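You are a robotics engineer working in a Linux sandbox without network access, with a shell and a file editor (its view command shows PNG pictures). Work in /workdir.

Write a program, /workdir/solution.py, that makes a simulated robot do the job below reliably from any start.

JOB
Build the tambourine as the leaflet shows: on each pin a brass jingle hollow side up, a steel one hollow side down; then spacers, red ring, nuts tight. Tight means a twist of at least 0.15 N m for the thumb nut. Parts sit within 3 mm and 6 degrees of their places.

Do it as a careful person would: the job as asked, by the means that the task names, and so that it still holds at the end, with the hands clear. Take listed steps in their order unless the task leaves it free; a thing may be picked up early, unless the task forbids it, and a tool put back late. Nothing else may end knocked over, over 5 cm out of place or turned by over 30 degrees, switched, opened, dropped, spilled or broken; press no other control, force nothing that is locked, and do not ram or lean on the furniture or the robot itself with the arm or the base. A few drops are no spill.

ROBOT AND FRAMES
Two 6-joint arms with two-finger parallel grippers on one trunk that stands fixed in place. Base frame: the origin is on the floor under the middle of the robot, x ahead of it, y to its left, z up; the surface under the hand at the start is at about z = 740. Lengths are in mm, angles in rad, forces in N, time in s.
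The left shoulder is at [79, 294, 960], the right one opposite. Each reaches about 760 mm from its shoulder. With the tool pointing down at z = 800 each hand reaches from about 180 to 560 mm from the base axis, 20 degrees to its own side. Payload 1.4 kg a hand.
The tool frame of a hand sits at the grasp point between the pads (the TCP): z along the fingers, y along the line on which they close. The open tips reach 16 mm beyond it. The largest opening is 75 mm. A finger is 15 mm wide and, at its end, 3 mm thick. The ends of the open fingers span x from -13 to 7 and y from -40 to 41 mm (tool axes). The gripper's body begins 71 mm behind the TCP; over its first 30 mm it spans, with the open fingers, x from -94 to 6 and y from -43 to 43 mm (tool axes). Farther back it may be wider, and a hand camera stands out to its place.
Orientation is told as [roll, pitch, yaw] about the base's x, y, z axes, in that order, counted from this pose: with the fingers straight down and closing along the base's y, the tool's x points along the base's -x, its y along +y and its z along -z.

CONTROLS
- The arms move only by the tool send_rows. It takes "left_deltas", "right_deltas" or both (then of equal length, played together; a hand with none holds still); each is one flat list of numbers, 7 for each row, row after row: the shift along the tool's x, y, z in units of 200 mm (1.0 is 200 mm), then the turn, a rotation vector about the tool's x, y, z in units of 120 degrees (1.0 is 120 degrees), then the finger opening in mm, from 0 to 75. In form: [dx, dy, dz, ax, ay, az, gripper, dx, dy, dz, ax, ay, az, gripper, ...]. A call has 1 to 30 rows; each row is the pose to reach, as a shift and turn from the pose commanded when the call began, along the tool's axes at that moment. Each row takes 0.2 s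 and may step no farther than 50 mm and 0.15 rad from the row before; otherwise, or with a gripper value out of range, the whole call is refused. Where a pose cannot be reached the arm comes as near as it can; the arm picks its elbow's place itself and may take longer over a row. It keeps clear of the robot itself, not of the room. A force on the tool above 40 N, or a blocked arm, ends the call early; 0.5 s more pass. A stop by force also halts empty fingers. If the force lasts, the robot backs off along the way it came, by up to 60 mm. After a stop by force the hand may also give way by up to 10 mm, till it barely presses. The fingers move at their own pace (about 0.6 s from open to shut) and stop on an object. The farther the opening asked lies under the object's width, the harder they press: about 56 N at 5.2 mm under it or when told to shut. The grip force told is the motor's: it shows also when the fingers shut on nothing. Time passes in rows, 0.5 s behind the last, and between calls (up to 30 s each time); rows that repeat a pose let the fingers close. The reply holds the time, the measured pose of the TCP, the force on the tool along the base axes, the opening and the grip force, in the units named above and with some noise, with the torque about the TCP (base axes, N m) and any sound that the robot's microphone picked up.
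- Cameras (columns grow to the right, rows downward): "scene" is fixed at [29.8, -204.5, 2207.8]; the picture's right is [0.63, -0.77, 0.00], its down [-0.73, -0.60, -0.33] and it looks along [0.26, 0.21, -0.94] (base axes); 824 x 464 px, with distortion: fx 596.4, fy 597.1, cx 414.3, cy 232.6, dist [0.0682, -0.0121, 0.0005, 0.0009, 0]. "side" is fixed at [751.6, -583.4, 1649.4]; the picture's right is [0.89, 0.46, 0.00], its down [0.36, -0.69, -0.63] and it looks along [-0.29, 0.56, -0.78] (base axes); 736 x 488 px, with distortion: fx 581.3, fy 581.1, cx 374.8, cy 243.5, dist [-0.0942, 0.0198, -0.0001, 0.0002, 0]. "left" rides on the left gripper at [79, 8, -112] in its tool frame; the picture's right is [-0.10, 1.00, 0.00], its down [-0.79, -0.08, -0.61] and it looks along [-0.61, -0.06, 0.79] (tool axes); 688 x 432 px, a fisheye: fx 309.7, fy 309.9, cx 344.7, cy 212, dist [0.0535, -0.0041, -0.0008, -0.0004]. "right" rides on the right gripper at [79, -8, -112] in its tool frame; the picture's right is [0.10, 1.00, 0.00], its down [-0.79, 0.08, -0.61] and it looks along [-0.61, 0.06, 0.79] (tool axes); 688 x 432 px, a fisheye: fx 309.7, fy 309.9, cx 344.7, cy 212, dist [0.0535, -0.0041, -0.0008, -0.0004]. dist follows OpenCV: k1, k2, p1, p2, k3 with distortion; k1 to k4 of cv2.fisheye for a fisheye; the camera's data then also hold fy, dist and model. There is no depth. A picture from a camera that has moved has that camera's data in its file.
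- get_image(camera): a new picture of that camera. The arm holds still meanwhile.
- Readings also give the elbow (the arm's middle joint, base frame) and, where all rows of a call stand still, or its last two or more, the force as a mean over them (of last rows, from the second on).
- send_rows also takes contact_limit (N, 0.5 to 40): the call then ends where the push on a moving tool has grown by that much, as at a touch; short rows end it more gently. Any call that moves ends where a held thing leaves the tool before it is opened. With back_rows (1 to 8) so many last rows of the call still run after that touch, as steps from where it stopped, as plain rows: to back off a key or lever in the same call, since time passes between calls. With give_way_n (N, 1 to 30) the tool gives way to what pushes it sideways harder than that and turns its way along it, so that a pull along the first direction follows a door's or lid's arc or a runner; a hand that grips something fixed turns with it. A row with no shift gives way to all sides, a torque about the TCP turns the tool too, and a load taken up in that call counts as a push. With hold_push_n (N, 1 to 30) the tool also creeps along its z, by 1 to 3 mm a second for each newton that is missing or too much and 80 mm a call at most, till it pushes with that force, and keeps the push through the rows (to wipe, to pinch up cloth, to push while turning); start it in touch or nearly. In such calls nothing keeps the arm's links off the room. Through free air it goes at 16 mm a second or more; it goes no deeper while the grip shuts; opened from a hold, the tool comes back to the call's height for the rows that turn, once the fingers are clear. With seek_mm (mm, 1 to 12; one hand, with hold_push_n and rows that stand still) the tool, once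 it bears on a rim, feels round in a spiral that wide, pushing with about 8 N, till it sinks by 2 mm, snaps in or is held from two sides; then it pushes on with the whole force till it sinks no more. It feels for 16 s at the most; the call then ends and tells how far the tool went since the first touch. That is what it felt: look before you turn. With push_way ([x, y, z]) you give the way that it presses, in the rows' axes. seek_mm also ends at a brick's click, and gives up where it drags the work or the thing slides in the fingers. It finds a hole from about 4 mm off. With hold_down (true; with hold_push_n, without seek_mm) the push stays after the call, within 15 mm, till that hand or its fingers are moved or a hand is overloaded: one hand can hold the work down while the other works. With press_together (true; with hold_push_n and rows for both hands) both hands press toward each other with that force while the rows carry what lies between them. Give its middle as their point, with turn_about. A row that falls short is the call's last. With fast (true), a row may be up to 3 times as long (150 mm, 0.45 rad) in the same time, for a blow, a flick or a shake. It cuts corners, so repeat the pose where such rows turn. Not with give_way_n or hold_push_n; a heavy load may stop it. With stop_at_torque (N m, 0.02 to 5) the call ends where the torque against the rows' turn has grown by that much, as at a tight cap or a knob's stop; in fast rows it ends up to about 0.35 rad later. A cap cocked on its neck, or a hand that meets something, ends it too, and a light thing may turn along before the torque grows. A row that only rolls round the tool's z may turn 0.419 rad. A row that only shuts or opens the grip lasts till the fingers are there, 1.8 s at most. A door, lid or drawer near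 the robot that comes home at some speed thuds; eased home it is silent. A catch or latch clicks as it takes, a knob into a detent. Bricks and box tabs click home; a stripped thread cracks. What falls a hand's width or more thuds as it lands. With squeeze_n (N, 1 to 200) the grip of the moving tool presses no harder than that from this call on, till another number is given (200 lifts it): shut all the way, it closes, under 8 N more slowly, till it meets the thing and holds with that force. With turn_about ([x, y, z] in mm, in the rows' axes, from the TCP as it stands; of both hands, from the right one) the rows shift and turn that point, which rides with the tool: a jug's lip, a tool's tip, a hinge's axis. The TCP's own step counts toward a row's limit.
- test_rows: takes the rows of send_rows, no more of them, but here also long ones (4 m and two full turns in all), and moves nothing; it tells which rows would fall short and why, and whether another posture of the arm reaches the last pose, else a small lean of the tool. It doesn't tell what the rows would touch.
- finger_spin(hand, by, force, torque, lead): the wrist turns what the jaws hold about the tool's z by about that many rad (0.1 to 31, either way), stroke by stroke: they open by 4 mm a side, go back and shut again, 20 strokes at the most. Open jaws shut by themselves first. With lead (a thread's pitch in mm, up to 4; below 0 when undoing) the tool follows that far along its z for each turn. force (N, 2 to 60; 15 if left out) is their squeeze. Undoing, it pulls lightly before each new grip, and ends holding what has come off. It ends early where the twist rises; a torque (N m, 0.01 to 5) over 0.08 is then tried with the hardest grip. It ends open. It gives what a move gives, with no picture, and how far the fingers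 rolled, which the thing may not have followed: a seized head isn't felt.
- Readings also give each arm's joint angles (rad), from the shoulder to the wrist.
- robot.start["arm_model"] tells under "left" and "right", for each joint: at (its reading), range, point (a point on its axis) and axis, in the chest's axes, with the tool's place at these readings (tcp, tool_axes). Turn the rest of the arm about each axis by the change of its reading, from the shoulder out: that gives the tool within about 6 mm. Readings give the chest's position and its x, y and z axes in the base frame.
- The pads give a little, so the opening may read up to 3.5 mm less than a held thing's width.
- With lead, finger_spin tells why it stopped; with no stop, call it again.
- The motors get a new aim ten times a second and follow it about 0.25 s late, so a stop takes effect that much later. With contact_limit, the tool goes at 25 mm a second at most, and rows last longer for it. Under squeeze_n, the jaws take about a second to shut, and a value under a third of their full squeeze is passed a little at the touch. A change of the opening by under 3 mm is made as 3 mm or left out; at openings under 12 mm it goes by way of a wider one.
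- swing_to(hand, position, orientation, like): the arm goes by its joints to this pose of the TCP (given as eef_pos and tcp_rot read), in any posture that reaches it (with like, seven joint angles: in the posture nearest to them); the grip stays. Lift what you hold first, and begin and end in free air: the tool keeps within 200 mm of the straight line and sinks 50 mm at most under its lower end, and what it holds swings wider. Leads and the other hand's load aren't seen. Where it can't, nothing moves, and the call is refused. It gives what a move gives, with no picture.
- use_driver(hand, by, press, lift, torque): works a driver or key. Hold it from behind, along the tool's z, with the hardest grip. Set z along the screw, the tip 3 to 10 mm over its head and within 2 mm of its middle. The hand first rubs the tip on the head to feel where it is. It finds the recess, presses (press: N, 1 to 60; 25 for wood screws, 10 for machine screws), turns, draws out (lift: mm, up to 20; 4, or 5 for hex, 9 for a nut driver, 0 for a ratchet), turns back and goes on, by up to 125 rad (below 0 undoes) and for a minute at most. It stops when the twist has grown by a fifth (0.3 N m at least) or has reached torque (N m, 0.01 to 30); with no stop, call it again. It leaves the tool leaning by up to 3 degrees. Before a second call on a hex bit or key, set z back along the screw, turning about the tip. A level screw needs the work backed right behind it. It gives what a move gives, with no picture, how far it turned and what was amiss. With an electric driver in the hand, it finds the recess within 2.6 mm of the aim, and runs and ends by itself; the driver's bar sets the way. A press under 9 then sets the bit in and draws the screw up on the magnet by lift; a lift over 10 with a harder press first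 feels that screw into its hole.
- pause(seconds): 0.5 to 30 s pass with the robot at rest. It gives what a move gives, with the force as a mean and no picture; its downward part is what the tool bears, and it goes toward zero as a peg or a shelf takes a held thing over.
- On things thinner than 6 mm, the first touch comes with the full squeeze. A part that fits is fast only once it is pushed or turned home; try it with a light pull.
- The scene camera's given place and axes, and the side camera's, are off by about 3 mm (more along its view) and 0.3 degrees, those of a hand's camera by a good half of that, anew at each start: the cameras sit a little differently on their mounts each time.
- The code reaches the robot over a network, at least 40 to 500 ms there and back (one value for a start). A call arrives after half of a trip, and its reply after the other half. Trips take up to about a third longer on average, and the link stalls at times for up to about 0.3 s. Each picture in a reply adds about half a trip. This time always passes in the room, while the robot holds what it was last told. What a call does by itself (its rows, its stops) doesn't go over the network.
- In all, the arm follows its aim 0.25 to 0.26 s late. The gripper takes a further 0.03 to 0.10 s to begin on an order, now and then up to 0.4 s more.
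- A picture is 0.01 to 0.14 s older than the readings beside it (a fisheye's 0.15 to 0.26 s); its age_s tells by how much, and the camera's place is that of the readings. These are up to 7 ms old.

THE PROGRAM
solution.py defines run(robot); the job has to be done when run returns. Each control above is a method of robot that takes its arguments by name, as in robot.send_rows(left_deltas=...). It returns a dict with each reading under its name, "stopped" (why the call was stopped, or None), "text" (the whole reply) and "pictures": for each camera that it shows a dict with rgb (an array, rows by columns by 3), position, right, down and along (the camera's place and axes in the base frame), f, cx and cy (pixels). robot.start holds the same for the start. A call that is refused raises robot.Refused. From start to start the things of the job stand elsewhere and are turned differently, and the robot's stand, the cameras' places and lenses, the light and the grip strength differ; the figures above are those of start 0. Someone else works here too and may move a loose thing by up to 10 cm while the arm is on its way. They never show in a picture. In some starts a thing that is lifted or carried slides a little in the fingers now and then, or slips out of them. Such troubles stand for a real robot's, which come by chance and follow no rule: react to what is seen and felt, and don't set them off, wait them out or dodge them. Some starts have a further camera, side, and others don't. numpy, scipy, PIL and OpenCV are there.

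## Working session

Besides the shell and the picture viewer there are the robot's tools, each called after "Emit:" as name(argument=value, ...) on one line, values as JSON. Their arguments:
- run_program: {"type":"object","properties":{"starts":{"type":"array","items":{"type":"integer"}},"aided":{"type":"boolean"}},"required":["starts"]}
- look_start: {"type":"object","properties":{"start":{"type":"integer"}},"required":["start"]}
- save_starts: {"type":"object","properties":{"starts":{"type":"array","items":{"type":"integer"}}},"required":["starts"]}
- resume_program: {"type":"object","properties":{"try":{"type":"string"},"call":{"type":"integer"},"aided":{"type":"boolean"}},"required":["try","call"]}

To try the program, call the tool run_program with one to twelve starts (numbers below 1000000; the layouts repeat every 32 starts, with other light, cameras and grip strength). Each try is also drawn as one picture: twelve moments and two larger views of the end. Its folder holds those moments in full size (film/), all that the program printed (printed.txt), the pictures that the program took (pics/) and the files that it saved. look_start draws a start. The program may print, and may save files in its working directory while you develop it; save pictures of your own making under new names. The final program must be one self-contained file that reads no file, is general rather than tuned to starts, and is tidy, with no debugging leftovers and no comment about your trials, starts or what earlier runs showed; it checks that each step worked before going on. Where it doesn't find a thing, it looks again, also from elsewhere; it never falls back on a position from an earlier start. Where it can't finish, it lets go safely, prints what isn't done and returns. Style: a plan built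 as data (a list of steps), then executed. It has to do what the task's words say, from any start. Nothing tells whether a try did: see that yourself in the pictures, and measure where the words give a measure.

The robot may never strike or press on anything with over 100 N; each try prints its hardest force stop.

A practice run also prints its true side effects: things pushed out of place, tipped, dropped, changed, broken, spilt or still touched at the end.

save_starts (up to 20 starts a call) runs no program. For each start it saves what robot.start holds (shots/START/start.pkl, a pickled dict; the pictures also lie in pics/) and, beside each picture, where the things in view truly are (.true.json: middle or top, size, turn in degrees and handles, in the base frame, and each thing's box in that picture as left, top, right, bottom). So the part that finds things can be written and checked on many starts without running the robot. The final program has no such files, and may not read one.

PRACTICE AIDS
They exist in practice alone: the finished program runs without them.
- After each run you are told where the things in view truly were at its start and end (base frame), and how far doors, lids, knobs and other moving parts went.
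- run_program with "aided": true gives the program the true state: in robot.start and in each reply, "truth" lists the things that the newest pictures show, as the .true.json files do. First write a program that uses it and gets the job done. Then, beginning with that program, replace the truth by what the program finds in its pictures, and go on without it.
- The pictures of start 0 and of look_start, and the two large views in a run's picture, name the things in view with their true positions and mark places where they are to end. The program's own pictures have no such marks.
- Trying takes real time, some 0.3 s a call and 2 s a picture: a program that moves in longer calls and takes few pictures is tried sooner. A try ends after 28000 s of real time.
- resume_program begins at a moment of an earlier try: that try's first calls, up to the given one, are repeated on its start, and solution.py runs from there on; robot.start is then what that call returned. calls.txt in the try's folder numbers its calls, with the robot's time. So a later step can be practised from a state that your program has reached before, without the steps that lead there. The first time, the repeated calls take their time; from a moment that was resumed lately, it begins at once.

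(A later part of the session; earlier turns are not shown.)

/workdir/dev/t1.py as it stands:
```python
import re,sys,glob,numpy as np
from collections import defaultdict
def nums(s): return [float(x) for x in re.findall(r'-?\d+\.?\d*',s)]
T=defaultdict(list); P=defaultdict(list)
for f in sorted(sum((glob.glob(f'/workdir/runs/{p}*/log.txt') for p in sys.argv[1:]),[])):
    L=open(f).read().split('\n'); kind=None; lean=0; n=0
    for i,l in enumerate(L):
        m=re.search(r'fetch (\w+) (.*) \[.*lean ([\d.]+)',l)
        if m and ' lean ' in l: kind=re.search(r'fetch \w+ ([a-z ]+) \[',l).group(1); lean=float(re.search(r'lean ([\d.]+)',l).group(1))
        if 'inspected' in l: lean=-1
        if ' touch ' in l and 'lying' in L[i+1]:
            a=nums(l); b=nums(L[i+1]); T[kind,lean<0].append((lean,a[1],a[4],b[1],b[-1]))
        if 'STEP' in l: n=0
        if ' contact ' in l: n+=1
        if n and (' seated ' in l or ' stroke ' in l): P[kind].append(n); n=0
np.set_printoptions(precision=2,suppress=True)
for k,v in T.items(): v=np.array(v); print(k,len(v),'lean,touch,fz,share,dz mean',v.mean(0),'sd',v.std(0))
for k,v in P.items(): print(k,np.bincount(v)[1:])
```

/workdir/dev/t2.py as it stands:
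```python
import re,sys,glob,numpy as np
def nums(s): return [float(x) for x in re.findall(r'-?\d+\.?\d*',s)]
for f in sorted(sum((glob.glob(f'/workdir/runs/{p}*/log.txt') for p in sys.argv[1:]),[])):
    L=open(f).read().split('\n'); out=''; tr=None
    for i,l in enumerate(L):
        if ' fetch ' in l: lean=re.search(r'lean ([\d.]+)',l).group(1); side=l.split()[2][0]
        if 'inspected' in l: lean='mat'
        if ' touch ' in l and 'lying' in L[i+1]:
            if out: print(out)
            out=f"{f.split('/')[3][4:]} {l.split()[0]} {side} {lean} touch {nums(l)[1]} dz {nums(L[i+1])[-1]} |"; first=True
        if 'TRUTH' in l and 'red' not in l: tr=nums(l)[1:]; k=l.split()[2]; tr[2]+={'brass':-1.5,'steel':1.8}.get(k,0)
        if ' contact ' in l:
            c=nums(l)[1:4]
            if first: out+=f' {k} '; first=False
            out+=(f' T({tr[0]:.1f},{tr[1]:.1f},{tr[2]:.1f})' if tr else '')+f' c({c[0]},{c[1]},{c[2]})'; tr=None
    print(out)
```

Emit:
run_program(starts=[0,1,2,3,7,9,10,11,15,17,21,102], aided=true)

```text
start 0: the program ran to its end; ended at 2025 s after 1046 calls; force stops 0; side effects: none; picture: runs/039_start0/film.png
truly, at the start (base frame, mm): pin ring middle [399.0, 110.0, 763.0], turned -120.0 degrees; top ring middle [689.0, 389.0, 745.0], turned -73.0 degrees; brass jingle middle [337.0, -103.0, 761.0], turned -88.0 degrees; steel jingle middle [493.0, -99.0, 761.0], turned -88.0 degrees; brass jingle middle [339.0, -181.0, 761.0], turned -88.0 degrees; steel jingle middle [495.0, -177.0, 761.0], turned -88.0 degrees; brass jingle middle [341.0, -259.0, 761.0], turned -88.0 degrees; steel jingle middle [497.0, -255.0, 761.0], turned -88.0 degrees; brass jingle middle [415.0, -101.0, 761.0], turned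 -88.0 degrees; steel jingle middle [571.0, -97.0, 761.0], turned -88.0 degrees; brass jingle middle [417.0, -179.0, 761.0], turned -88.0 degrees; steel jingle middle [573.0, -175.0, 761.0], turned -88.0 degrees; brass jingle middle [419.0, -257.0, 761.0], turned -88.0 degrees; steel jingle middle [575.0, -253.0, 761.0], turned -88.0 degrees; spacer middle [245.0, 353.0, 748.0], turned -161.0 degrees; spacer middle [564.0, 167.0, 748.0], turned -102.0 degrees
truly, at the end (base frame, mm): pin ring middle [340.0, 57.0, 763.0], turned 156.0 degrees; top ring middle [340.0, 57.0, 773.0], turned -84.0 degrees; brass jingle middle [402.0, 119.0, 755.0], turned 147.0 degrees; steel jingle middle [255.0, 77.0, 760.0], turned -90.0 degrees; brass jingle middle [255.0, 78.0, 755.0], turned -157.0 degrees; steel jingle middle [347.0, 143.0, 760.0], turned -20.0 degrees; steel jingle middle [402.0, 119.0, 760.0], turned -105.0 degrees; steel jingle middle [413.0, 7.0, 760.0], turned -11.0 degrees; brass jingle middle [364.0, -29.0, 755.0], turned -63.0 degrees; steel jingle middle [364.0, -29.0, 760.0], turned -2.0 degrees; brass jingle middle [261.0, 18.0, 755.0], turned -139.0 degrees; steel jingle middle [261.0, 18.0, 760.0], turned -2.0 degrees; spacer middle [427.0, 65.0, 760.0], turned 31.0 degrees; spacer middle [304.0, -23.0, 760.0], turned -54.0 degrees; spacer middle [290.0, 128.0, 760.0], turned -60.0 degrees; thumb nut middle [289.0, 128.0, 786.0], turned -132.0 degrees
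put a brass jingle on pin 7: the right hand stopped: stopped in row 24 (right hand): the held thing left the tool; the commanded pose is now the measured one
put a steel jingle on pin 5: the steel jingle does not go onto post 5
screw a nut tight on stud 0: the nut does not go onto post 0

start 1: the program ran to its end; ended at 1800 s after 878 calls; force stops 0; side effects: none; picture: runs/039_start1/film.png
truly, at the start (base frame, mm): pin ring middle [561.0, -21.0, 763.0], turned -10.0 degrees; top ring middle [519.0, 276.0, 745.0], turned 81.0 degrees; brass jingle middle [423.0, -196.0, 761.0], turned -93.0 degrees; steel jingle middle [579.0, -205.0, 761.0], turned -93.0 degrees; brass jingle middle [418.0, -274.0, 761.0], turned -93.0 degrees; steel jingle middle [574.0, -283.0, 761.0], turned -93.0 degrees; brass jingle middle [414.0, -352.0, 761.0], turned -93.0 degrees; steel jingle middle [569.0, -361.0, 761.0], turned -93.0 degrees; brass jingle middle [501.0, -201.0, 761.0], turned -93.0 degrees; steel jingle middle [656.0, -210.0, 761.0], turned -93.0 degrees; brass jingle middle [496.0, -278.0, 761.0], turned -93.0 degrees; steel jingle middle [652.0, -288.0, 761.0], turned -93.0 degrees; brass jingle middle [491.0, -356.0, 761.0], turned -93.0 degrees; steel jingle middle [647.0, -365.0, 761.0], turned -93.0 degrees; spacer middle [284.0, -81.0, 748.0], turned 76.0 degrees; spacer middle [417.0, 76.0, 748.0], turned 139.0 degrees
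truly, at the end (base frame, mm): pin ring middle [349.0, 58.0, 763.0], turned 42.0 degrees; top ring middle [349.0, 58.0, 773.0], turned 41.0 degrees; brass jingle middle [262.0, 70.0, 755.0], turned -2.0 degrees; steel jingle middle [262.0, 71.0, 760.0], turned 29.0 degrees; steel jingle middle [347.0, 145.0, 760.0], turned -93.0 degrees; brass jingle middle [404.0, 126.0, 755.0], turned -80.0 degrees; steel jingle middle [404.0, 126.0, 760.0], turned -82.0 degrees; steel jingle middle [426.0, 16.0, 760.0], turned 4.0 degrees; brass jingle middle [381.0, -25.0, 755.0], turned -140.0 degrees; steel jingle middle [381.0, -25.0, 760.0], turned 4.0 degrees; brass jingle middle [274.0, 11.0, 755.0], turned -116.0 degrees; steel jingle middle [274.0, 11.0, 760.0], turned 19.0 degrees; spacer middle [321.0, -26.0, 760.0], turned 46.0 degrees; spacer middle [434.0, 75.0, 760.0], turned 48.0 degrees; spacer middle [291.0, 124.0, 760.0], turned 98.0 degrees; thumb nut middle [290.0, 124.0, 786.0], turned 67.0 degrees
put a spacer on stud 6: the spacer is not where it was seen

start 2: the program ran to its end; ended at 1942 s after 980 calls; force stops 0; side effects: none; picture: runs/039_start2/film.png
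truly, at the start (base frame, mm): pin ring middle [494.0, 112.0, 763.0], turned -9.0 degrees; top ring middle [581.0, 373.0, 745.0], turned -96.0 degrees; brass jingle middle [369.0, -65.0, 761.0], turned -102.0 degrees; steel jingle middle [521.0, -98.0, 761.0], turned -102.0 degrees; brass jingle middle [352.0, -141.0, 761.0], turned -102.0 degrees; steel jingle middle [504.0, -174.0, 761.0], turned -102.0 degrees; brass jingle middle [335.0, -217.0, 761.0], turned -102.0 degrees; steel jingle middle [488.0, -250.0, 761.0], turned -102.0 degrees; brass jingle middle [445.0, -81.0, 761.0], turned -102.0 degrees; steel jingle middle [597.0, -115.0, 761.0], turned -102.0 degrees; brass jingle middle [428.0, -158.0, 761.0], turned -102.0 degrees; steel jingle middle [581.0, -191.0, 761.0], turned -102.0 degrees; brass jingle middle [412.0, -234.0, 761.0], turned -102.0 degrees; steel jingle middle [564.0, -267.0, 761.0], turned -102.0 degrees; spacer middle [640.0, 123.0, 748.0], turned 95.0 degrees; spacer middle [302.0, 196.0, 748.0], turned -15.0 degrees
truly, at the end (base frame, mm): pin ring middle [366.0, 89.0, 763.0], turned 29.0 degrees; top ring middle [366.0, 89.0, 773.0], turned -91.0 degrees; brass jingle middle [435.0, 145.0, 755.0], turned 148.0 degrees; steel jingle middle [284.0, 119.0, 760.0], turned 28.0 degrees; steel jingle middle [382.0, 175.0, 760.0], turned -16.0 degrees; steel jingle middle [434.0, 144.0, 760.0], turned -108.0 degrees; brass jingle middle [434.0, 32.0, 755.0], turned 164.0 degrees; steel jingle middle [433.0, 31.0, 760.0], turned -24.0 degrees; brass jingle middle [381.0, 2.0, 755.0], turned 12.0 degrees; steel jingle middle [381.0, 2.0, 760.0], turned -16.0 degrees; brass jingle middle [284.0, 59.0, 755.0], turned -154.0 degrees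; steel jingle middle [284.0, 59.0, 760.0], turned -8.0 degrees; spacer middle [322.0, 14.0, 760.0], turned 140.0 degrees; spacer middle [454.0, 88.0, 760.0], turned -118.0 degrees; spacer middle [323.0, 166.0, 760.0], turned 82.0 degrees; thumb nut middle [322.0, 13.0, 786.0], turned 46.0 degrees
put a steel jingle on pin 5: the steel jingle does not go onto post 5
put a spacer on stud 3: the spacer does not show between the fingers

start 3: the program ran to its end; ended at 1994 s after 836 calls; force stops 0; side effects: none; picture: runs/039_start3/film.png
truly, at the start (base frame, mm): pin ring middle [638.0, 25.0, 763.0], turned -167.0 degrees; top ring middle [557.0, 334.0, 745.0], turned -94.0 degrees; brass jingle middle [397.0, -148.0, 761.0], turned -92.0 degrees; steel jingle middle [553.0, -153.0, 761.0], turned -92.0 degrees; brass jingle middle [394.0, -226.0, 761.0], turned -92.0 degrees; steel jingle middle [550.0, -231.0, 761.0], turned -92.0 degrees; brass jingle middle [392.0, -304.0, 761.0], turned -92.0 degrees; steel jingle middle [548.0, -309.0, 761.0], turned -92.0 degrees; brass jingle middle [475.0, -151.0, 761.0], turned -92.0 degrees; steel jingle middle [631.0, -155.0, 761.0], turned -92.0 degrees; brass jingle middle [472.0, -229.0, 761.0], turned -92.0 degrees; steel jingle middle [628.0, -233.0, 761.0], turned -92.0 degrees; brass jingle middle [470.0, -307.0, 761.0], turned -92.0 degrees; steel jingle middle [626.0, -311.0, 761.0], turned -92.0 degrees; spacer middle [480.0, 162.0, 748.0], turned -149.0 degrees; spacer middle [483.0, -57.0, 748.0], turned -69.0 degrees
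truly, at the end (base frame, mm): pin ring middle [333.0, 52.0, 763.0], turned 157.0 degrees; top ring middle [333.0, 52.0, 773.0], turned -83.0 degrees; brass jingle middle [247.0, 72.0, 755.0], turned -92.0 degrees; steel jingle middle [247.0, 72.0, 760.0], turned -118.0 degrees; brass jingle middle [338.0, 140.0, 755.0], turned -163.0 degrees; steel jingle middle [338.0, 140.0, 760.0], turned 128.0 degrees; brass jingle middle [393.0, 116.0, 755.0], turned 10.0 degrees; steel jingle middle [394.0, 116.0, 760.0], turned -94.0 degrees; brass jingle middle [406.0, 4.0, 755.0], turned -12.0 degrees; steel jingle middle [406.0, 4.0, 760.0], turned -4.0 degrees; brass jingle middle [358.0, -33.0, 755.0], turned -161.0 degrees; steel jingle middle [358.0, -32.0, 760.0], turned -5.0 degrees; brass jingle middle [254.0, 12.0, 755.0], turned -117.0 degrees; steel jingle middle [254.0, 13.0, 760.0], turned 9.0 degrees; spacer middle [420.0, 63.0, 760.0], turned 116.0 degrees; spacer middle [281.0, 123.0, 760.0], turned -155.0 degrees

start 7: the program ran to its end; ended at 6101 s after 2566 calls; force stops 0; side effects: none; picture: runs/039_start7/film.png
truly, at the start (base frame, mm): pin ring middle [514.0, 117.0, 763.0], turned 152.0 degrees; top ring middle [669.0, 435.0, 745.0], turned 101.0 degrees; brass jingle middle [400.0, -180.0, 761.0], turned -82.0 degrees; steel jingle middle [555.0, -159.0, 761.0], turned -82.0 degrees; brass jingle middle [411.0, -257.0, 761.0], turned -82.0 degrees; steel jingle middle [565.0, -236.0, 761.0], turned -82.0 degrees; brass jingle middle [421.0, -334.0, 761.0], turned -82.0 degrees; steel jingle middle [576.0, -313.0, 761.0], turned -82.0 degrees; brass jingle middle [477.0, -169.0, 761.0], turned -82.0 degrees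; steel jingle middle [632.0, -148.0, 761.0], turned -82.0 degrees; brass jingle middle [488.0, -247.0, 761.0], turned -82.0 degrees; steel jingle middle [643.0, -226.0, 761.0], turned -82.0 degrees; brass jingle middle [498.0, -324.0, 761.0], turned -82.0 degrees; steel jingle middle [653.0, -303.0, 761.0], turned -82.0 degrees; spacer middle [612.0, -49.0, 748.0], turned 174.0 degrees; spacer middle [438.0, 450.0, 748.0], turned 155.0 degrees
truly, at the end (base frame, mm): pin ring middle [343.0, 30.0, 763.0], turned 156.0 degrees; top ring middle [344.0, 30.0, 773.0], turned 36.0 degrees; brass jingle middle [259.0, 51.0, 755.0], turned -81.0 degrees; steel jingle middle [258.0, 51.0, 760.0], turned -131.0 degrees; brass jingle middle [404.0, 93.0, 755.0], turned -154.0 degrees; steel jingle middle [404.0, 93.0, 760.0], turned 130.0 degrees; brass jingle middle [349.0, 118.0, 755.0], turned -113.0 degrees; steel jingle middle [349.0, 118.0, 760.0], turned 175.0 degrees; steel jingle middle [416.0, -19.0, 760.0], turned -1.0 degrees; brass jingle middle [265.0, -9.0, 755.0], turned -129.0 degrees; steel jingle middle [265.0, -9.0, 760.0], turned 14.0 degrees; brass jingle middle [368.0, -55.0, 755.0], turned -152.0 degrees; steel jingle middle [368.0, -54.0, 760.0], turned 14.0 degrees; spacer middle [308.0, -51.0, 760.0], turned -170.0 degrees; spacer middle [291.0, 101.0, 760.0], turned 28.0 degrees; spacer middle [431.0, 40.0, 760.0], turned 164.0 degrees
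screw a nut tight on stud 0: the left hand stopped: stopped in row 8 (left hand): the held thing left the tool; the commanded pose is now the measured one
screw a nut tight on stud 0: the nut does not go onto post 0
screw a nut tight on stud 0: the nut on stud 0 does not get tight
screw a nut tight on stud 0: the nut on stud 0 does not get tight
screw a nut tight on stud 0: the nut on stud 0 does not get tight
screw a nut tight on stud 0: the nut on stud 0 does not get tight
screw a nut tight on stud 0: the nut on stud 0 does not get tight
screw a nut tight on stud 0: the left hand is held up on its way to [428.  39. 796.]

start 9: the program ran to its end; ended at 2438 s after 1149 calls; force stops 0; side effects: none; picture: runs/039_start9/film.png
truly, at the start (base frame, mm): pin ring middle [501.0, 57.0, 763.0], turned 70.0 degrees; top ring middle [530.0, 453.0, 745.0], turned 58.0 degrees; brass jingle middle [357.0, -144.0, 761.0], turned -92.0 degrees; steel jingle middle [513.0, -149.0, 761.0], turned -92.0 degrees; brass jingle middle [354.0, -222.0, 761.0], turned -92.0 degrees; steel jingle middle [510.0, -227.0, 761.0], turned -92.0 degrees; brass jingle middle [352.0, -300.0, 761.0], turned -92.0 degrees; steel jingle middle [508.0, -305.0, 761.0], turned -92.0 degrees; brass jingle middle [435.0, -147.0, 761.0], turned -92.0 degrees; steel jingle middle [591.0, -152.0, 761.0], turned -92.0 degrees; brass jingle middle [432.0, -225.0, 761.0], turned -92.0 degrees; steel jingle middle [588.0, -230.0, 761.0], turned -92.0 degrees; brass jingle middle [430.0, -302.0, 761.0], turned -92.0 degrees; steel jingle middle [586.0, -308.0, 761.0], turned -92.0 degrees; spacer middle [603.0, 275.0, 748.0], turned -51.0 degrees; spacer middle [332.0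, 138.0, 748.0], turned 15.0 degrees
truly, at the end (base frame, mm): pin ring middle [374.0, 48.0, 763.0], turned 25.0 degrees; top ring middle [374.0, 48.0, 773.0], turned 25.0 degrees; brass jingle middle [294.0, 85.0, 755.0], turned -103.0 degrees; steel jingle middle [294.0, 84.0, 760.0], turned -136.0 degrees; brass jingle middle [396.0, 133.0, 755.0], turned -162.0 degrees; steel jingle middle [396.0, 133.0, 760.0], turned -156.0 degrees; brass jingle middle [446.0, 99.0, 755.0], turned -119.0 degrees; steel jingle middle [445.0, 99.0, 760.0], turned -110.0 degrees; brass jingle middle [437.0, -13.0, 755.0], turned -24.0 degrees; steel jingle middle [437.0, -13.0, 760.0], turned -28.0 degrees; brass jingle middle [382.0, -39.0, 755.0], turned -174.0 degrees; steel jingle middle [382.0, -39.0, 760.0], turned -8.0 degrees; brass jingle middle [289.0, 25.0, 755.0], turned -141.0 degrees; steel jingle middle [289.0, 25.0, 760.0], turned 3.0 degrees; spacer middle [324.0, -24.0, 760.0], turned -34.0 degrees; spacer middle [337.0, 128.0, 760.0], turned -86.0 degrees
put a steel jingle on pin 5: the steel jingle does not go onto post 5
screw a nut tight on stud 6: the nut does not go onto post 6

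start 10: the program ran to its end; ended at 1862 s after 930 calls; force stops 0; side effects: none; picture: runs/039_start10/film.png
truly, at the start (base frame, mm): pin ring middle [548.0, 149.0, 763.0], turned -94.0 degrees; top ring middle [676.0, 505.0, 745.0], turned -156.0 degrees; brass jingle middle [378.0, -28.0, 761.0], turned -102.0 degrees; steel jingle middle [530.0, -60.0, 761.0], turned -102.0 degrees; brass jingle middle [362.0, -104.0, 761.0], turned -102.0 degrees; steel jingle middle [514.0, -136.0, 761.0], turned -102.0 degrees; brass jingle middle [346.0, -181.0, 761.0], turned -102.0 degrees; steel jingle middle [498.0, -213.0, 761.0], turned -102.0 degrees; brass jingle middle [454.0, -44.0, 761.0], turned -102.0 degrees; steel jingle middle [607.0, -76.0, 761.0], turned -102.0 degrees; brass jingle middle [438.0, -120.0, 761.0], turned -102.0 degrees; steel jingle middle [591.0, -152.0, 761.0], turned -102.0 degrees; brass jingle middle [422.0, -197.0, 761.0], turned -102.0 degrees; steel jingle middle [575.0, -228.0, 761.0], turned -102.0 degrees; spacer middle [474.0, 498.0, 748.0], turned 12.0 degrees; spacer middle [497.0, 325.0, 748.0], turned -171.0 degrees
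truly, at the end (base frame, mm): pin ring middle [342.0, 124.0, 763.0], turned -81.0 degrees; top ring middle [342.0, 124.0, 773.0], turned 159.0 degrees; steel jingle middle [265.0, 81.0, 760.0], turned -25.0 degrees; steel jingle middle [344.0, 211.0, 760.0], turned -28.0 degrees; brass jingle middle [256.0, 140.0, 755.0], turned -95.0 degrees; steel jingle middle [400.0, 189.0, 760.0], turned -98.0 degrees; brass jingle middle [418.0, 77.0, 755.0], turned 107.0 degrees; steel jingle middle [418.0, 78.0, 760.0], turned -18.0 degrees; brass jingle middle [370.0, 40.0, 755.0], turned 22.0 degrees; steel jingle middle [370.0, 40.0, 760.0], turned 26.0 degrees; brass jingle middle [265.0, 81.0, 755.0], turned -145.0 degrees; steel jingle middle [256.0, 141.0, 760.0], turned 0.0 degrees; spacer middle [310.0, 42.0, 760.0], turned -41.0 degrees; spacer middle [287.0, 193.0, 760.0], turned 78.0 degrees; spacer middle [429.0, 137.0, 760.0], turned -113.0 degrees; thumb nut middle [429.0, 137.0, 786.0], turned 32.0 degrees
screw a nut tight on stud 3: the nut does not go onto post 3

start 11: the program ran to its end; ended at 5584 s after 3625 calls; force stops 0; side effects: none; picture: runs/039_start11/film.png
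truly, at the start (base frame, mm): pin ring middle [551.0, 22.0, 763.0], turned 156.0 degrees; top ring middle [589.0, 294.0, 745.0], turned 88.0 degrees; brass jingle middle [406.0, -185.0, 761.0], turned -104.0 degrees; steel jingle middle [557.0, -224.0, 761.0], turned -104.0 degrees; brass jingle middle [386.0, -261.0, 761.0], turned -104.0 degrees; steel jingle middle [538.0, -300.0, 761.0], turned -104.0 degrees; brass jingle middle [367.0, -337.0, 761.0], turned -104.0 degrees; steel jingle middle [518.0, -375.0, 761.0], turned -104.0 degrees; brass jingle middle [481.0, -205.0, 761.0], turned -104.0 degrees; steel jingle middle [632.0, -243.0, 761.0], turned -104.0 degrees; brass jingle middle [462.0, -280.0, 761.0], turned -104.0 degrees; steel jingle middle [613.0, -319.0, 761.0], turned -104.0 degrees; brass jingle middle [443.0, -356.0, 761.0], turned -104.0 degrees; steel jingle middle [594.0, -394.0, 761.0], turned -104.0 degrees; spacer middle [357.0, 145.0, 748.0], turned -49.0 degrees; spacer middle [297.0, 155.0, 748.0], turned -118.0 degrees
truly, at the end (base frame, mm): pin ring middle [343.0, -20.0, 763.0], turned 153.0 degrees; top ring middle [343.0, -20.0, 773.0], turned 33.0 degrees; brass jingle middle [259.0, 5.0, 755.0], turned -100.0 degrees; steel jingle middle [259.0, 7.0, 760.0], turned 158.0 degrees; brass jingle middle [353.0, 68.0, 755.0], turned -157.0 degrees; steel jingle middle [353.0, 68.0, 760.0], turned 150.0 degrees; brass jingle middle [407.0, 40.0, 755.0], turned 47.0 degrees; steel jingle middle [406.0, 40.0, 760.0], turned -2.0 degrees; steel jingle middle [412.0, -73.0, 760.0], turned -19.0 degrees; brass jingle middle [362.0, -105.0, 755.0], turned -178.0 degrees; steel jingle middle [361.0, -106.0, 760.0], turned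 -13.0 degrees; brass jingle middle [261.0, -53.0, 755.0], turned -135.0 degrees; steel jingle middle [261.0, -54.0, 760.0], turned 4.0 degrees; spacer middle [295.0, 54.0, 760.0], turned -145.0 degrees; spacer middle [431.0, -16.0, 760.0], turned 149.0 degrees; spacer middle [302.0, -98.0, 760.0], turned 131.0 degrees
screw a nut tight on stud 6: the nut on stud 6 does not get tight
screw a nut tight on stud 6: the nut on stud 6 does not get tight
screw a nut tight on stud 6: the nut on stud 6 does not get tight
screw a nut tight on stud 6: the nut on stud 6 does not get tight
screw a nut tight on stud 6: the nut on stud 6 does not get tight
screw a nut tight on stud 6: the nut on stud 6 does not get tight
screw a nut tight on stud 6: the nut on stud 6 does not get tight
screw a nut tight on stud 6: the nut on stud 6 does not get tight

start 15: the program ran to its end; ended at 1540 s after 799 calls; force stops 0; side effects: tb nut3 is still touched; tb brass1 does not stay where it was left; tb steel5 does not stay where it was left; tb steel1 does not stay where it was left; tb spacer1 does not stay where it was left; tb base does not stay where it was left; picture: runs/039_start15/film.png
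truly, at the start (base frame, mm): pin ring middle [498.0, 22.0, 763.0], turned -104.0 degrees; top ring middle [480.0, 291.0, 745.0], turned -90.0 degrees; brass jingle middle [338.0, -187.0, 761.0], turned -90.0 degrees; steel jingle middle [494.0, -185.0, 761.0], turned -90.0 degrees; brass jingle middle [338.0, -265.0, 761.0], turned -90.0 degrees; steel jingle middle [494.0, -263.0, 761.0], turned -90.0 degrees; brass jingle middle [339.0, -343.0, 761.0], turned -90.0 degrees; steel jingle middle [495.0, -341.0, 761.0], turned -90.0 degrees; brass jingle middle [416.0, -186.0, 761.0], turned -90.0 degrees; steel jingle middle [572.0, -185.0, 761.0], turned -90.0 degrees; brass jingle middle [416.0, -264.0, 761.0], turned -90.0 degrees; steel jingle middle [572.0, -263.0, 761.0], turned -90.0 degrees; brass jingle middle [417.0, -342.0, 761.0], turned -90.0 degrees; steel jingle middle [573.0, -341.0, 761.0], turned -90.0 degrees; spacer middle [626.0, 169.0, 748.0], turned 129.0 degrees; spacer middle [608.0, 350.0, 748.0], turned 138.0 degrees
truly, at the end (base frame, mm): pin ring middle [237.0, 441.0, 866.0], turned 123.0 degrees; top ring middle [242.0, 444.0, 871.0], turned 122.0 degrees; brass jingle middle [296.0, 446.0, 799.0], turned 56.0 degrees; steel jingle middle [299.0, 448.0, 804.0], turned -13.0 degrees; brass jingle middle [224.0, 363.0, 906.0], turned 65.0 degrees; steel jingle middle [227.0, 366.0, 910.0], turned 38.0 degrees; brass jingle middle [270.0, 359.0, 868.0], turned 97.0 degrees; steel jingle middle [273.0, 361.0, 873.0], turned 69.0 degrees; brass jingle middle [162.0, 458.0, 909.0], turned -178.0 degrees; steel jingle middle [165.0, 461.0, 912.0], turned -157.0 degrees; brass jingle middle [263.0, 496.0, 801.0], turned 93.0 degrees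; steel jingle middle [266.0, 498.0, 804.0], turned 62.0 degrees; brass jingle middle [176.0, 504.0, 872.0], turned 61.0 degrees; steel jingle middle [179.0, 506.0, 876.0], turned -126.0 degrees; spacer middle [219.0, 520.0, 833.0], turned -127.0 degrees; spacer middle [337.0, 63.0, 747.0], turned 142.0 degrees
put a spacer on stud 6: the spacer does not go onto post 6
put a spacer on stud 6: the spacer does not go onto post 6
screw a nut tight on stud 0: the nut does not go onto post 0
screw a nut tight on stud 0: the tambourine is not where it was
screw a nut tight on stud 0: the left hand is held up on its way to [460. 112. 763.]
screw a nut tight on stud 0: the left hand is held up on its way to [459. 119. 763.]
screw a nut tight on stud 0: the left hand is held up on its way to [455. 117. 763.]
screw a nut tight on stud 0: the left hand is held up on its way to [456. 124. 763.]
screw a nut tight on stud 0: the left hand is held up on its way to [452. 120. 763.]
screw a nut tight on stud 0: the left hand is held up on its way to [455. 116. 763.]

start 17: the program ran to its end; ended at 2035 s after 1072 calls; force stops 0; side effects: none; picture: runs/039_start17/film.png
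truly, at the start (base frame, mm): pin ring middle [516.0, 136.0, 763.0], turned 167.0 degrees; top ring middle [606.0, 399.0, 745.0], turned -9.0 degrees; brass jingle middle [402.0, -110.0, 761.0], turned -101.0 degrees; steel jingle middle [555.0, -140.0, 761.0], turned -101.0 degrees; brass jingle middle [387.0, -187.0, 761.0], turned -101.0 degrees; steel jingle middle [540.0, -216.0, 761.0], turned -101.0 degrees; brass jingle middle [372.0, -263.0, 761.0], turned -101.0 degrees; steel jingle middle [525.0, -293.0, 761.0], turned -101.0 degrees; brass jingle middle [478.0, -125.0, 761.0], turned -101.0 degrees; steel jingle middle [632.0, -155.0, 761.0], turned -101.0 degrees; brass jingle middle [463.0, -202.0, 761.0], turned -101.0 degrees; steel jingle middle [617.0, -231.0, 761.0], turned -101.0 degrees; brass jingle middle [448.0, -278.0, 761.0], turned -101.0 degrees; steel jingle middle [602.0, -308.0, 761.0], turned -101.0 degrees; spacer middle [571.0, -23.0, 748.0], turned 26.0 degrees; spacer middle [352.0, 90.0, 748.0], turned 101.0 degrees
truly, at the end (base frame, mm): pin ring middle [344.0, 52.0, 763.0], turned 153.0 degrees; top ring middle [344.0, 53.0, 773.0], turned -87.0 degrees; brass jingle middle [261.0, 78.0, 755.0], turned -105.0 degrees; steel jingle middle [261.0, 78.0, 760.0], turned -13.0 degrees; brass jingle middle [355.0, 139.0, 755.0], turned -21.0 degrees; steel jingle middle [355.0, 139.0, 760.0], turned 101.0 degrees; brass jingle middle [409.0, 111.0, 755.0], turned -100.0 degrees; steel jingle middle [409.0, 112.0, 760.0], turned -10.0 degrees; steel jingle middle [414.0, -1.0, 760.0], turned -17.0 degrees; brass jingle middle [363.0, -34.0, 755.0], turned -171.0 degrees; steel jingle middle [363.0, -34.0, 760.0], turned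 -15.0 degrees; brass jingle middle [263.0, 18.0, 755.0], turned -156.0 degrees; steel jingle middle [263.0, 18.0, 760.0], turned -12.0 degrees; spacer middle [304.0, -26.0, 760.0], turned -5.0 degrees; spacer middle [297.0, 127.0, 760.0], turned 27.0 degrees; spacer middle [432.0, 57.0, 760.0], turned 10.0 degrees
move the pin ring within reach of both hands: the nut is not where it was seen
put a spacer on stud 6: the spacer does not go onto post 6
put a spacer on stud 6: the spacer does not go onto post 6

start 21: the program ran to its end; ended at 3222 s after 1800 calls; force stops 0; side effects: none; picture: runs/039_start21/film.png
truly, at the start (base frame, mm): pin ring middle [591.0, -17.0, 763.0], turned -92.0 degrees; top ring middle [695.0, 356.0, 745.0], turned -5.0 degrees; brass jingle middle [405.0, -253.0, 761.0], turned -76.0 degrees; steel jingle middle [556.0, -215.0, 761.0], turned -76.0 degrees; brass jingle middle [423.0, -329.0, 761.0], turned -76.0 degrees; steel jingle middle [575.0, -291.0, 761.0], turned -76.0 degrees; brass jingle middle [442.0, -404.0, 761.0], turned -76.0 degrees; steel jingle middle [594.0, -367.0, 761.0], turned -76.0 degrees; brass jingle middle [480.0, -234.0, 761.0], turned -76.0 degrees; steel jingle middle [632.0, -197.0, 761.0], turned -76.0 degrees; brass jingle middle [499.0, -310.0, 761.0], turned -76.0 degrees; steel jingle middle [651.0, -272.0, 761.0], turned -76.0 degrees; brass jingle middle [518.0, -386.0, 761.0], turned -76.0 degrees; steel jingle middle [669.0, -348.0, 761.0], turned -76.0 degrees; spacer middle [604.0, 112.0, 748.0], turned 116.0 degrees; spacer middle [415.0, 111.0, 748.0], turned 69.0 degrees
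truly, at the end (base frame, mm): pin ring middle [340.0, -15.0, 763.0], turned -90.0 degrees; top ring middle [339.0, -15.0, 773.0], turned 31.0 degrees; brass jingle middle [407.0, 41.0, 755.0], turned 47.0 degrees; steel jingle middle [406.0, 42.0, 760.0], turned 103.0 degrees; brass jingle middle [354.0, 71.0, 755.0], turned -130.0 degrees; steel jingle middle [354.0, 71.0, 760.0], turned -122.0 degrees; brass jingle middle [257.0, 13.0, 755.0], turned -124.0 degrees; steel jingle middle [257.0, 13.0, 760.0], turned 20.0 degrees; brass jingle middle [257.0, -46.0, 755.0], turned -141.0 degrees; steel jingle middle [257.0, -46.0, 760.0], turned 7.0 degrees; brass jingle middle [355.0, -101.0, 755.0], turned -17.0 degrees; steel jingle middle [355.0, -102.0, 760.0], turned 6.0 degrees; steel jingle middle [407.0, -71.0, 760.0], turned 19.0 degrees; spacer middle [296.0, 60.0, 760.0], turned 12.0 degrees; spacer middle [428.0, -15.0, 760.0], turned -35.0 degrees; spacer middle [296.0, -91.0, 760.0], turned -124.0 degrees
try the nut on stud 6 again: the nut on stud 6 does not get tight

start 102: the program ran to its end; ended at 1655 s after 740 calls; force stops 0; side effects: none; picture: runs/039_start102/film.png
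truly, at the start (base frame, mm): pin ring middle [512.0, 142.0, 763.0], turned -95.0 degrees; top ring middle [576.0, 472.0, 745.0], turned 19.0 degrees; brass jingle middle [347.0, -57.0, 761.0], turned -93.0 degrees; steel jingle middle [503.0, -66.0, 761.0], turned -93.0 degrees; brass jingle middle [343.0, -134.0, 761.0], turned -93.0 degrees; steel jingle middle [498.0, -144.0, 761.0], turned -93.0 degrees; brass jingle middle [338.0, -212.0, 761.0], turned -93.0 degrees; steel jingle middle [494.0, -222.0, 761.0], turned -93.0 degrees; brass jingle middle [425.0, -61.0, 761.0], turned -93.0 degrees; steel jingle middle [581.0, -70.0, 761.0], turned -93.0 degrees; brass jingle middle [421.0, -139.0, 761.0], turned -93.0 degrees; steel jingle middle [576.0, -148.0, 761.0], turned -93.0 degrees; brass jingle middle [416.0, -217.0, 761.0], turned -93.0 degrees; steel jingle middle [572.0, -226.0, 761.0], turned -93.0 degrees; spacer middle [728.0, 64.0, 748.0], turned -96.0 degrees; spacer middle [375.0, 238.0, 748.0], turned 31.0 degrees
truly, at the end (base frame, mm): pin ring middle [338.0, 97.0, 763.0], turned -77.0 degrees; top ring middle [576.0, 472.0, 745.0], turned 19.0 degrees; brass jingle middle [391.0, 167.0, 755.0], turned -83.0 degrees; steel jingle middle [251.0, 107.0, 760.0], turned -14.0 degrees; brass jingle middle [264.0, 49.0, 755.0], turned -138.0 degrees; steel jingle middle [333.0, 184.0, 760.0], turned -94.0 degrees; steel jingle middle [391.0, 167.0, 760.0], turned -86.0 degrees; steel jingle middle [417.0, 56.0, 760.0], turned -9.0 degrees; brass jingle middle [416.0, 56.0, 755.0], turned -27.0 degrees; steel jingle middle [372.0, 15.0, 760.0], turned -4.0 degrees; brass jingle middle [372.0, 16.0, 755.0], turned -39.0 degrees; steel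 jingle middle [264.0, 48.0, 760.0], turned 6.0 degrees; spacer middle [728.0, 64.0, 748.0], turned -96.0 degrees; spacer middle [558.0, 62.0, 747.0], turned 152.0 degrees; spacer middle [424.0, 117.0, 760.0], turned 154.0 degrees; thumb nut middle [377.0, 436.0, 748.0], turned -125.0 degrees
put a brass jingle on pin 7: the brass jingle is not on post 7
put a spacer on stud 0: the left hand stopped: stopped in row 4 (left hand): the held thing left the tool; the commanded pose is now the measured one
put a spacer on stud 3: the spacer at [728.  55. 748.] is out of reach
put a spacer on stud 3: the spacer at [728.  55. 748.] is out of reach
put a spacer on stud 3: the spacer at [728.  55. 748.] is out of reach
put a spacer on stud 3: no spacer is to be found
put a spacer on stud 3: no loose spacer is to be seen
put a spacer on stud 3: no loose spacer is to be seen
put a spacer on stud 3: no loose spacer is to be seen
put a spacer on stud 3: no loose spacer is to be seen
```

```bash
cd /workdir; python dev/t1.py 039; tail -qn1 runs/039_*/printed.txt | cut -c1-80; python dev/t2.py 039 | awk '{n=gsub(/ c\(/," c("); if(n>3) print}' | cut -c1-420
```

```text
('brass jingle', False) 72 lean,touch,fz,share,dz mean [ 0.04 -2.43  2.58  0.95  0.69] sd [0.11 0.87 1.42 0.08 0.9 ]
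('brass jingle', True) 2 lean,touch,fz,share,dz mean [-1.   1.1  0.5  0.9 -1.1] sd [0.   1.6  0.2  0.08 0.  ]
('steel jingle', False) 72 lean,touch,fz,share,dz mean [ 0.3  -3.66  1.47  0.94  1.52] sd [0.18 1.07 0.93 0.05 1.07]
('spacer', False) 45 lean,touch,fz,share,dz mean [ 0.11 -0.47  3.13  0.94 -0.11] sd [0.19 0.9  2.27 0.09 1.06]
('nut', False) 41 lean,touch,fz,share,dz mean [ 0.02  0.64  4.62  0.93 -0.95] sd [0.11 1.32 3.38 0.08 1.14]
brass jingle [66  7]
steel jingle [64  2  3  1  1  1]
spacer [23  7  2  0  0  1  1]
nut [19  3  1  0  2  0  0  0  2  1]
screw a nut tight on stud 0: the nut does not go onto post 0
put a spacer on stud 6: the spacer is not where it was seen
screw a nut tight on stud 3: the nut does not go onto post 3
put a spacer on stud 3: no loose spacer is to be seen
screw a nut tight on stud 6: the nut on stud 6 does not get tight
screw a nut tight on stud 0: the left hand is held up on its way to [455. 116. 7
put a spacer on stud 6: the spacer does not go onto post 6
put a spacer on stud 3: the spacer does not show between the fingers
try the nut on stud 6 again: the nut on stud 6 does not get tight
screw a nut tight on stud 0: the left hand is held up on its way to [428.  39. 7
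screw a nut tight on stud 6: the nut does not go onto post 6
start0 584 r 0.3 touch -3.9 dz 1.3 | steel  T(0.5,-0.0,-0.2) c(0.1,2.6,5.5) T(0.9,-0.3,0.0) c(-0.5,1.3,2.7) T(1.3,-0.1,0.7) c(-1.5,0.4,0.3) T(0.8,-0.1,0.0) c(2.9,1.3,2.3) T(1.0,-0.3,0.1) c(-0.7,1.3,-1.4) T(1.6,-0.2,-0.1) c(1.7,-2.6,-0.6) T(0.9,-0.0,-0.6) c(1.1,1.8,-0.1) T(0.9,-0.3,-0.1) c(-1.1,-2.9,-0.2) T(1.1,0.4,-0.1) c(-0.1,-0.4,0.2) T(0.9,0.4,-0.1) c(-4.6,-1.3,-2.9) T(1.3,-0.0,-0.2) c(4.1,1.5,2.7) T(-2.7,0.0,2.0)
start0 1045 l 0.0 touch 2.0 dz -1.0 | spacer  c(-0.2,0.7,-2.5) c(-0.2,-0.8,2.3) c(-1.9,-0.6,0.5) c(1.9,0.2,0.1) c(-0.9,0.9,-2.8) c(1.4,-2.8,2.4) c(0.7,1.6,0.3) c(-0.9,-1.6,-0.0) c(0.1,0.6,-2.8) c(-4.3,-0.5,2.3) c(3.4,0.0,0.5) c(-1.3,0.9,-3.4)
start0 1386 l 0.0 touch 2.3 dz -2.5 | spacer  c(-0.0,0.0,-0.2) c(-1.0,0.9,-2.0) c(-2.2,-1.6,2.3) c(1.9,-0.4,1.1) c(-1.7,1.2,-3.6)
start1 1176 l 0.0 touch -0.4 dz -0.7 | spacer  c(-1.7,0.8,-3.0) c(-0.4,-1.6,2.9) c(-2.3,0.8,-2.4) c(1.8,-1.5,2.4) c(-1.8,1.3,-2.4) c(0.8,-3.3,2.5) c(0.9,1.0,1.3) c(-1.2,-1.4,-0.5) c(-0.9,1.0,-3.1)
start10 1219 l 0.0 touch 0.9 dz -1.1 | spacer  c(-0.7,0.5,-2.7) c(0.3,-2.0,2.2) c(-2.4,0.7,-2.9) c(1.7,-1.6,2.5) c(-1.2,0.9,-2.4) c(-0.2,-3.8,2.2) c(1.2,0.7,1.3) c(-1.5,-1.7,-0.2) c(-0.5,0.4,0.2) c(-4.8,-0.1,-0.1) c(3.7,0.1,-0.0) c(-0.3,-0.2,0.6) c(-1.8,0.1,-3.8)
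start15 572 r 0.3 touch -4.8 dz 2.6 | steel  T(1.5,-0.1,-0.6) c(0.7,-1.4,-1.5) T(1.3,-0.4,0.4) c(0.0,-1.2,-2.2) T(1.3,-0.8,0.3) c(-2.0,-1.9,-3.1) T(1.2,0.0,0.1) c(3.2,1.9,3.7) T(1.9,0.1,0.4) c(0.7,1.5,0.7) T(2.1,0.3,-0.6) c(-0.1,-1.8,-4.4)
start15 751 l 0.0 touch 0.3 dz -1.1 | steel  c(0.6,-0.6,2.0) c(0.4,-0.4,-0.0) c(-2.2,-0.4,-0.1) c(3.1,-0.7,0.4) c(-1.7,1.6,0.2) c(1.1,-2.3,0.0) c(1.8,0.2,-7.8)
start15 892 l 0.48 touch 0.8 dz -2.1 | spacer  T(-5.8,2.1,4.8) c(-0.1,-0.6,3.2) T(-6.6,1.1,4.9) c(0.4,-1.0,2.4) T(-5.8,1.8,4.4) c(-0.5,0.1,-0.5) T(-6.5,1.6,5.0) c(0.4,-0.4,0.8) T(-6.6,1.7,5.3) c(0.6,0.0,-0.0) T(-5.9,2.1,4.0) c(0.6,-0.5,-1.4) T(-6.1,1.0,5.1) c(1.5,1.4,2.1) T(-6.2,1.8,4.7) c(0.2,-0.4,-2.6) T(-6.2,1.9,4.6) c(-1.2,0.2,-1.3) T(-6.1,1.2,4.9) c(-2.9,-0.3,-0.6) T(-5.9,2.0,4.7) c(-0.9,-0.5,0.1) T(-5.4,0.5,2.3
start15 1166 l 0.0 touch 0.8 dz -0.5 | spacer  T(-1.1,-3.1,3.1) c(0.3,-0.1,1.5) T(-1.4,-3.2,3.8) c(0.2,0.0,-0.1) T(-1.2,-3.1,3.8) c(-1.9,-0.2,0.6) T(-1.0,-3.2,3.6) c(2.1,-0.6,0.1) T(-1.7,-3.3,3.7) c(-1.1,1.3,0.2) T(-1.7,-3.6,3.4) c(1.2,-3.8,-7.2)
start15 1356 l 0.0 touch 3.1 dz -2.5 | spacer  c(-0.0,-1.8,5.1) c(-0.1,-0.6,2.2) c(-2.2,0.1,-2.8) c(2.0,-1.1,2.6) c(-1.9,1.9,0.3) c(0.8,-1.3,0.2) c(0.3,2.1,-0.1) c(-2.0,-1.5,-0.3) c(-1.3,0.3,-2.6) c(-2.9,0.4,-1.2) c(-1.9,0.1,-0.4)
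start17 798 l 0.54 touch 0.2 dz -0.5 | spacer  T(-0.9,0.1,1.0) c(-0.2,-1.0,2.4) T(-1.6,-0.6,1.6) c(0.9,-0.5,1.6) T(-1.0,0.3,1.6) c(-2.6,0.2,0.1) T(-1.7,0.2,1.6) c(1.7,-0.7,2.0) T(-1.3,-0.3,1.3) c(-0.4,2.1,-0.5) T(-1.6,-0.1,1.7) c(0.6,-1.2,-1.0) T(-1.7,-0.1,2.3) c(1.6,0.5,3.7) T(-0.9,-0.0,2.0) c(-1.3,-1.1,-2.6) T(-0.3,1.8,1.1) c(-0.6,0.7,-1.4) T(-1.0,-0.2,1.8) c(-4.2,0.5,-1.0) T(-1.4,0.3,1.5) c(4.2,0.8,-1.2) T(-0.9,1.
start17 1614 l 0.0 touch -0.9 dz 0.7 | spacer  c(-0.4,0.3,-2.9) c(-0.7,-0.7,0.8) c(-1.9,-0.1,-1.2) c(1.4,-0.7,2.6) c(-1.2,1.5,0.4) c(1.1,-1.9,0.4) c(0.9,2.4,-0.1) c(-1.1,-2.0,0.1) c(-0.5,0.7,-3.1)
start2 558 r 0.24 touch -4.5 dz 2.4 | steel  T(1.9,-0.3,0.6) c(-0.5,-1.1,-1.9) T(2.3,0.2,0.9) c(0.5,0.6,1.8) T(2.4,0.1,1.1) c(-1.8,0.2,0.6) T(2.3,0.1,1.0) c(2.8,0.2,0.2) T(1.8,0.6,0.8) c(-1.1,2.0,-0.1) T(1.6,0.6,0.7) c(1.0,-2.1,0.5) T(1.7,0.5,0.3) c(1.2,1.7,-0.3) T(2.1,0.6,1.2) c(-1.0,-1.7,0.0) T(2.2,1.0,0.5) c(-0.7,0.3,0.3) T(1.6,0.7,0.6) c(-2.7,0.0,0.4) T(2.0,1.1,0.3) c(2.9,-1.1,-2.1) T(0.3,-1.4,1.3) c(-1.3,0.5,-3.
start21 571 r 0.48 touch -1.5 dz -0.8 | steel  T(-4.1,2.0,3.2) c(-0.2,-1.7,3.0) T(-3.9,1.3,3.5) c(0.5,-0.8,1.4) T(-3.9,1.9,4.3) c(-2.2,-0.5,0.5) T(-3.7,1.6,4.2) c(3.0,-0.1,0.5) T(-3.7,2.2,3.4) c(-0.6,1.5,-7.8)
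start7 1042 l 0.0 touch -0.1 dz -3.2 | spacer  c(-1.1,0.2,-1.0) c(0.6,-0.5,-0.2) c(-2.8,-0.0,-0.3) c(2.0,-0.8,1.0) c(-2.4,1.8,-0.6) c(-0.0,-3.0,0.2) c(0.9,1.5,0.1) c(-0.9,-1.9,-0.1) c(-0.4,-0.6,0.8) c(-4.6,0.6,-1.2) c(3.4,-0.6,1.2) c(-0.0,-0.3,-0.7) c(-0.7,-0.8,-0.0) c(-2.3,-1.4,-0.8) c(1.7,-0.9,0.8) c(-1.3,0.5,0.0) c(1.1,-2.2,0.3) c(-0.1,0.8,-0.6) c(-1.0,-2.2,-0.3) c(-0.2,-0.7,0.4) c(-4.8,0.6,-6.4)
start9 646 r 0.24 touch -1.3 dz -1.4 | steel  T(-3.4,1.1,3.2) c(-0.6,1.1,1.9) T(-3.4,1.0,3.2) c(-1.5,-1.5,-2.3) T(-3.6,0.5,3.0) c(-1.7,1.6,2.4) T(-3.5,0.4,3.9) c(-0.5,0.7,1.3) T(-3.6,0.0,3.2) c(1.6,2.1,0.1) T(-3.6,1.3,3.0) c(0.8,1.5,0.7) T(-3.4,0.9,3.7) c(0.6,1.3,-0.4) T(-3.7,0.2,3.9) c(-1.6,-1.9,-2.1) T(-3.4,0.3,3.1) c(-1.5,-0.7,-1.0) T(-3.5,1.1,3.1) c(-4.4,1.0,1.9) T(-3.3,0.5,4.1) c(1.3,0.4,1.2) T(-3.3,-0.2,4.2) c(
start9 1698 l 0.0 touch -0.0 dz -0.3 | spacer  c(-1.4,0.2,-3.0) c(-0.1,-1.1,1.9) c(-1.7,0.1,-0.6) c(1.3,-0.2,0.9) c(-1.0,1.0,-2.8) c(0.8,-2.9,2.4) c(0.1,1.3,0.3) c(-0.7,-1.7,-0.0) c(-0.5,0.7,-2.9) c(-4.9,-1.3,2.0) c(4.3,-0.2,0.7) c(-0.9,1.0,-2.8) c(0.2,-1.5,3.0) c(-3.0,-0.5,0.5) c(2.3,-0.2,0.1) c(0.1,1.1,-3.4)
```

```bash
cd /workdir && for d in runs/039_* runs/038_* runs/033_start5 runs/033_start16; do echo $d $(stat -c %y $d/state_1.pkl $d/state_home.pkl 2>/dev/null | head -1| cut -c12-19) $(stat -c %y $d/log.txt | cut -c12-19) $(stat -c %y $d/film.png | cut -c12-19) calls $(wc -l < $d/calls.txt) pics $(grep -c get_image $d/calls.txt) $(ls $d/pics/*.png | wc -l) first $(stat -c %y $(ls $d/pics/*.png | head -1) | cut -c12-19); done; nproc; free -g | head -2; df -h /workdir | tail -1
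```

```text
runs/039_start0 06:21:01 07:16:40 00:00:00 calls 1046 pics 261 265 first 00:00:00
runs/039_start1 06:20:11 07:10:09 00:00:00 calls 878 pics 206 210 first 00:00:00
runs/039_start10 06:20:02 07:11:29 00:00:00 calls 930 pics 224 228 first 00:00:00
runs/039_start102 06:19:30 06:50:12 00:00:00 calls 740 pics 307 311 first 00:00:00
runs/039_start11 06:19:35 09:00:15 00:00:00 calls 3625 pics 517 521 first 00:00:00
runs/039_start15 06:20:57 07:00:21 00:00:00 calls 799 pics 239 243 first 00:00:00
runs/039_start17 06:19:35 07:17:16 00:00:00 calls 1072 pics 262 266 first 00:00:00
runs/039_start2 06:21:00 07:15:51 00:00:00 calls 980 pics 232 236 first 00:00:00
runs/039_start21 06:20:08 07:44:42 00:00:00 calls 1800 pics 315 319 first 00:00:00
runs/039_start3 06:20:51 07:14:32 00:00:00 calls 836 pics 188 192 first 00:00:00
runs/039_start7 06:20:06 09:55:21 00:00:00 calls 2566 pics 464 468 first 00:00:00
runs/039_start9 06:19:25 07:28:04 00:00:00 calls 1149 pics 258 262 first 00:00:00
runs/038_start0 06:02:03 06:09:38 00:00:00 calls 263 pics 90 94 first 00:00:00
runs/038_start1 06:03:16 06:12:14 00:00:00 calls 356 pics 116 120 first 00:00:00
runs/038_start2 06:02:44 06:15:21 00:00:00 calls 451 pics 153 157 first 00:00:00
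runs/038_start7 06:05:20 00:00:00 calls 119 pics 46 50 first 00:00:00
runs/033_start5 03:53:14 04:49:58 00:00:00 calls 956 pics 207 211 first 00:00:00
runs/033_start16 03:52:29 04:50:03 00:00:00 calls 982 pics 215 219 first 00:00:00
2
               total        used        free      shared  buff/cache   available
Mem:               3           0           3           0           0           3
/dev/vda        252G  7.4G   74G  10% /
```

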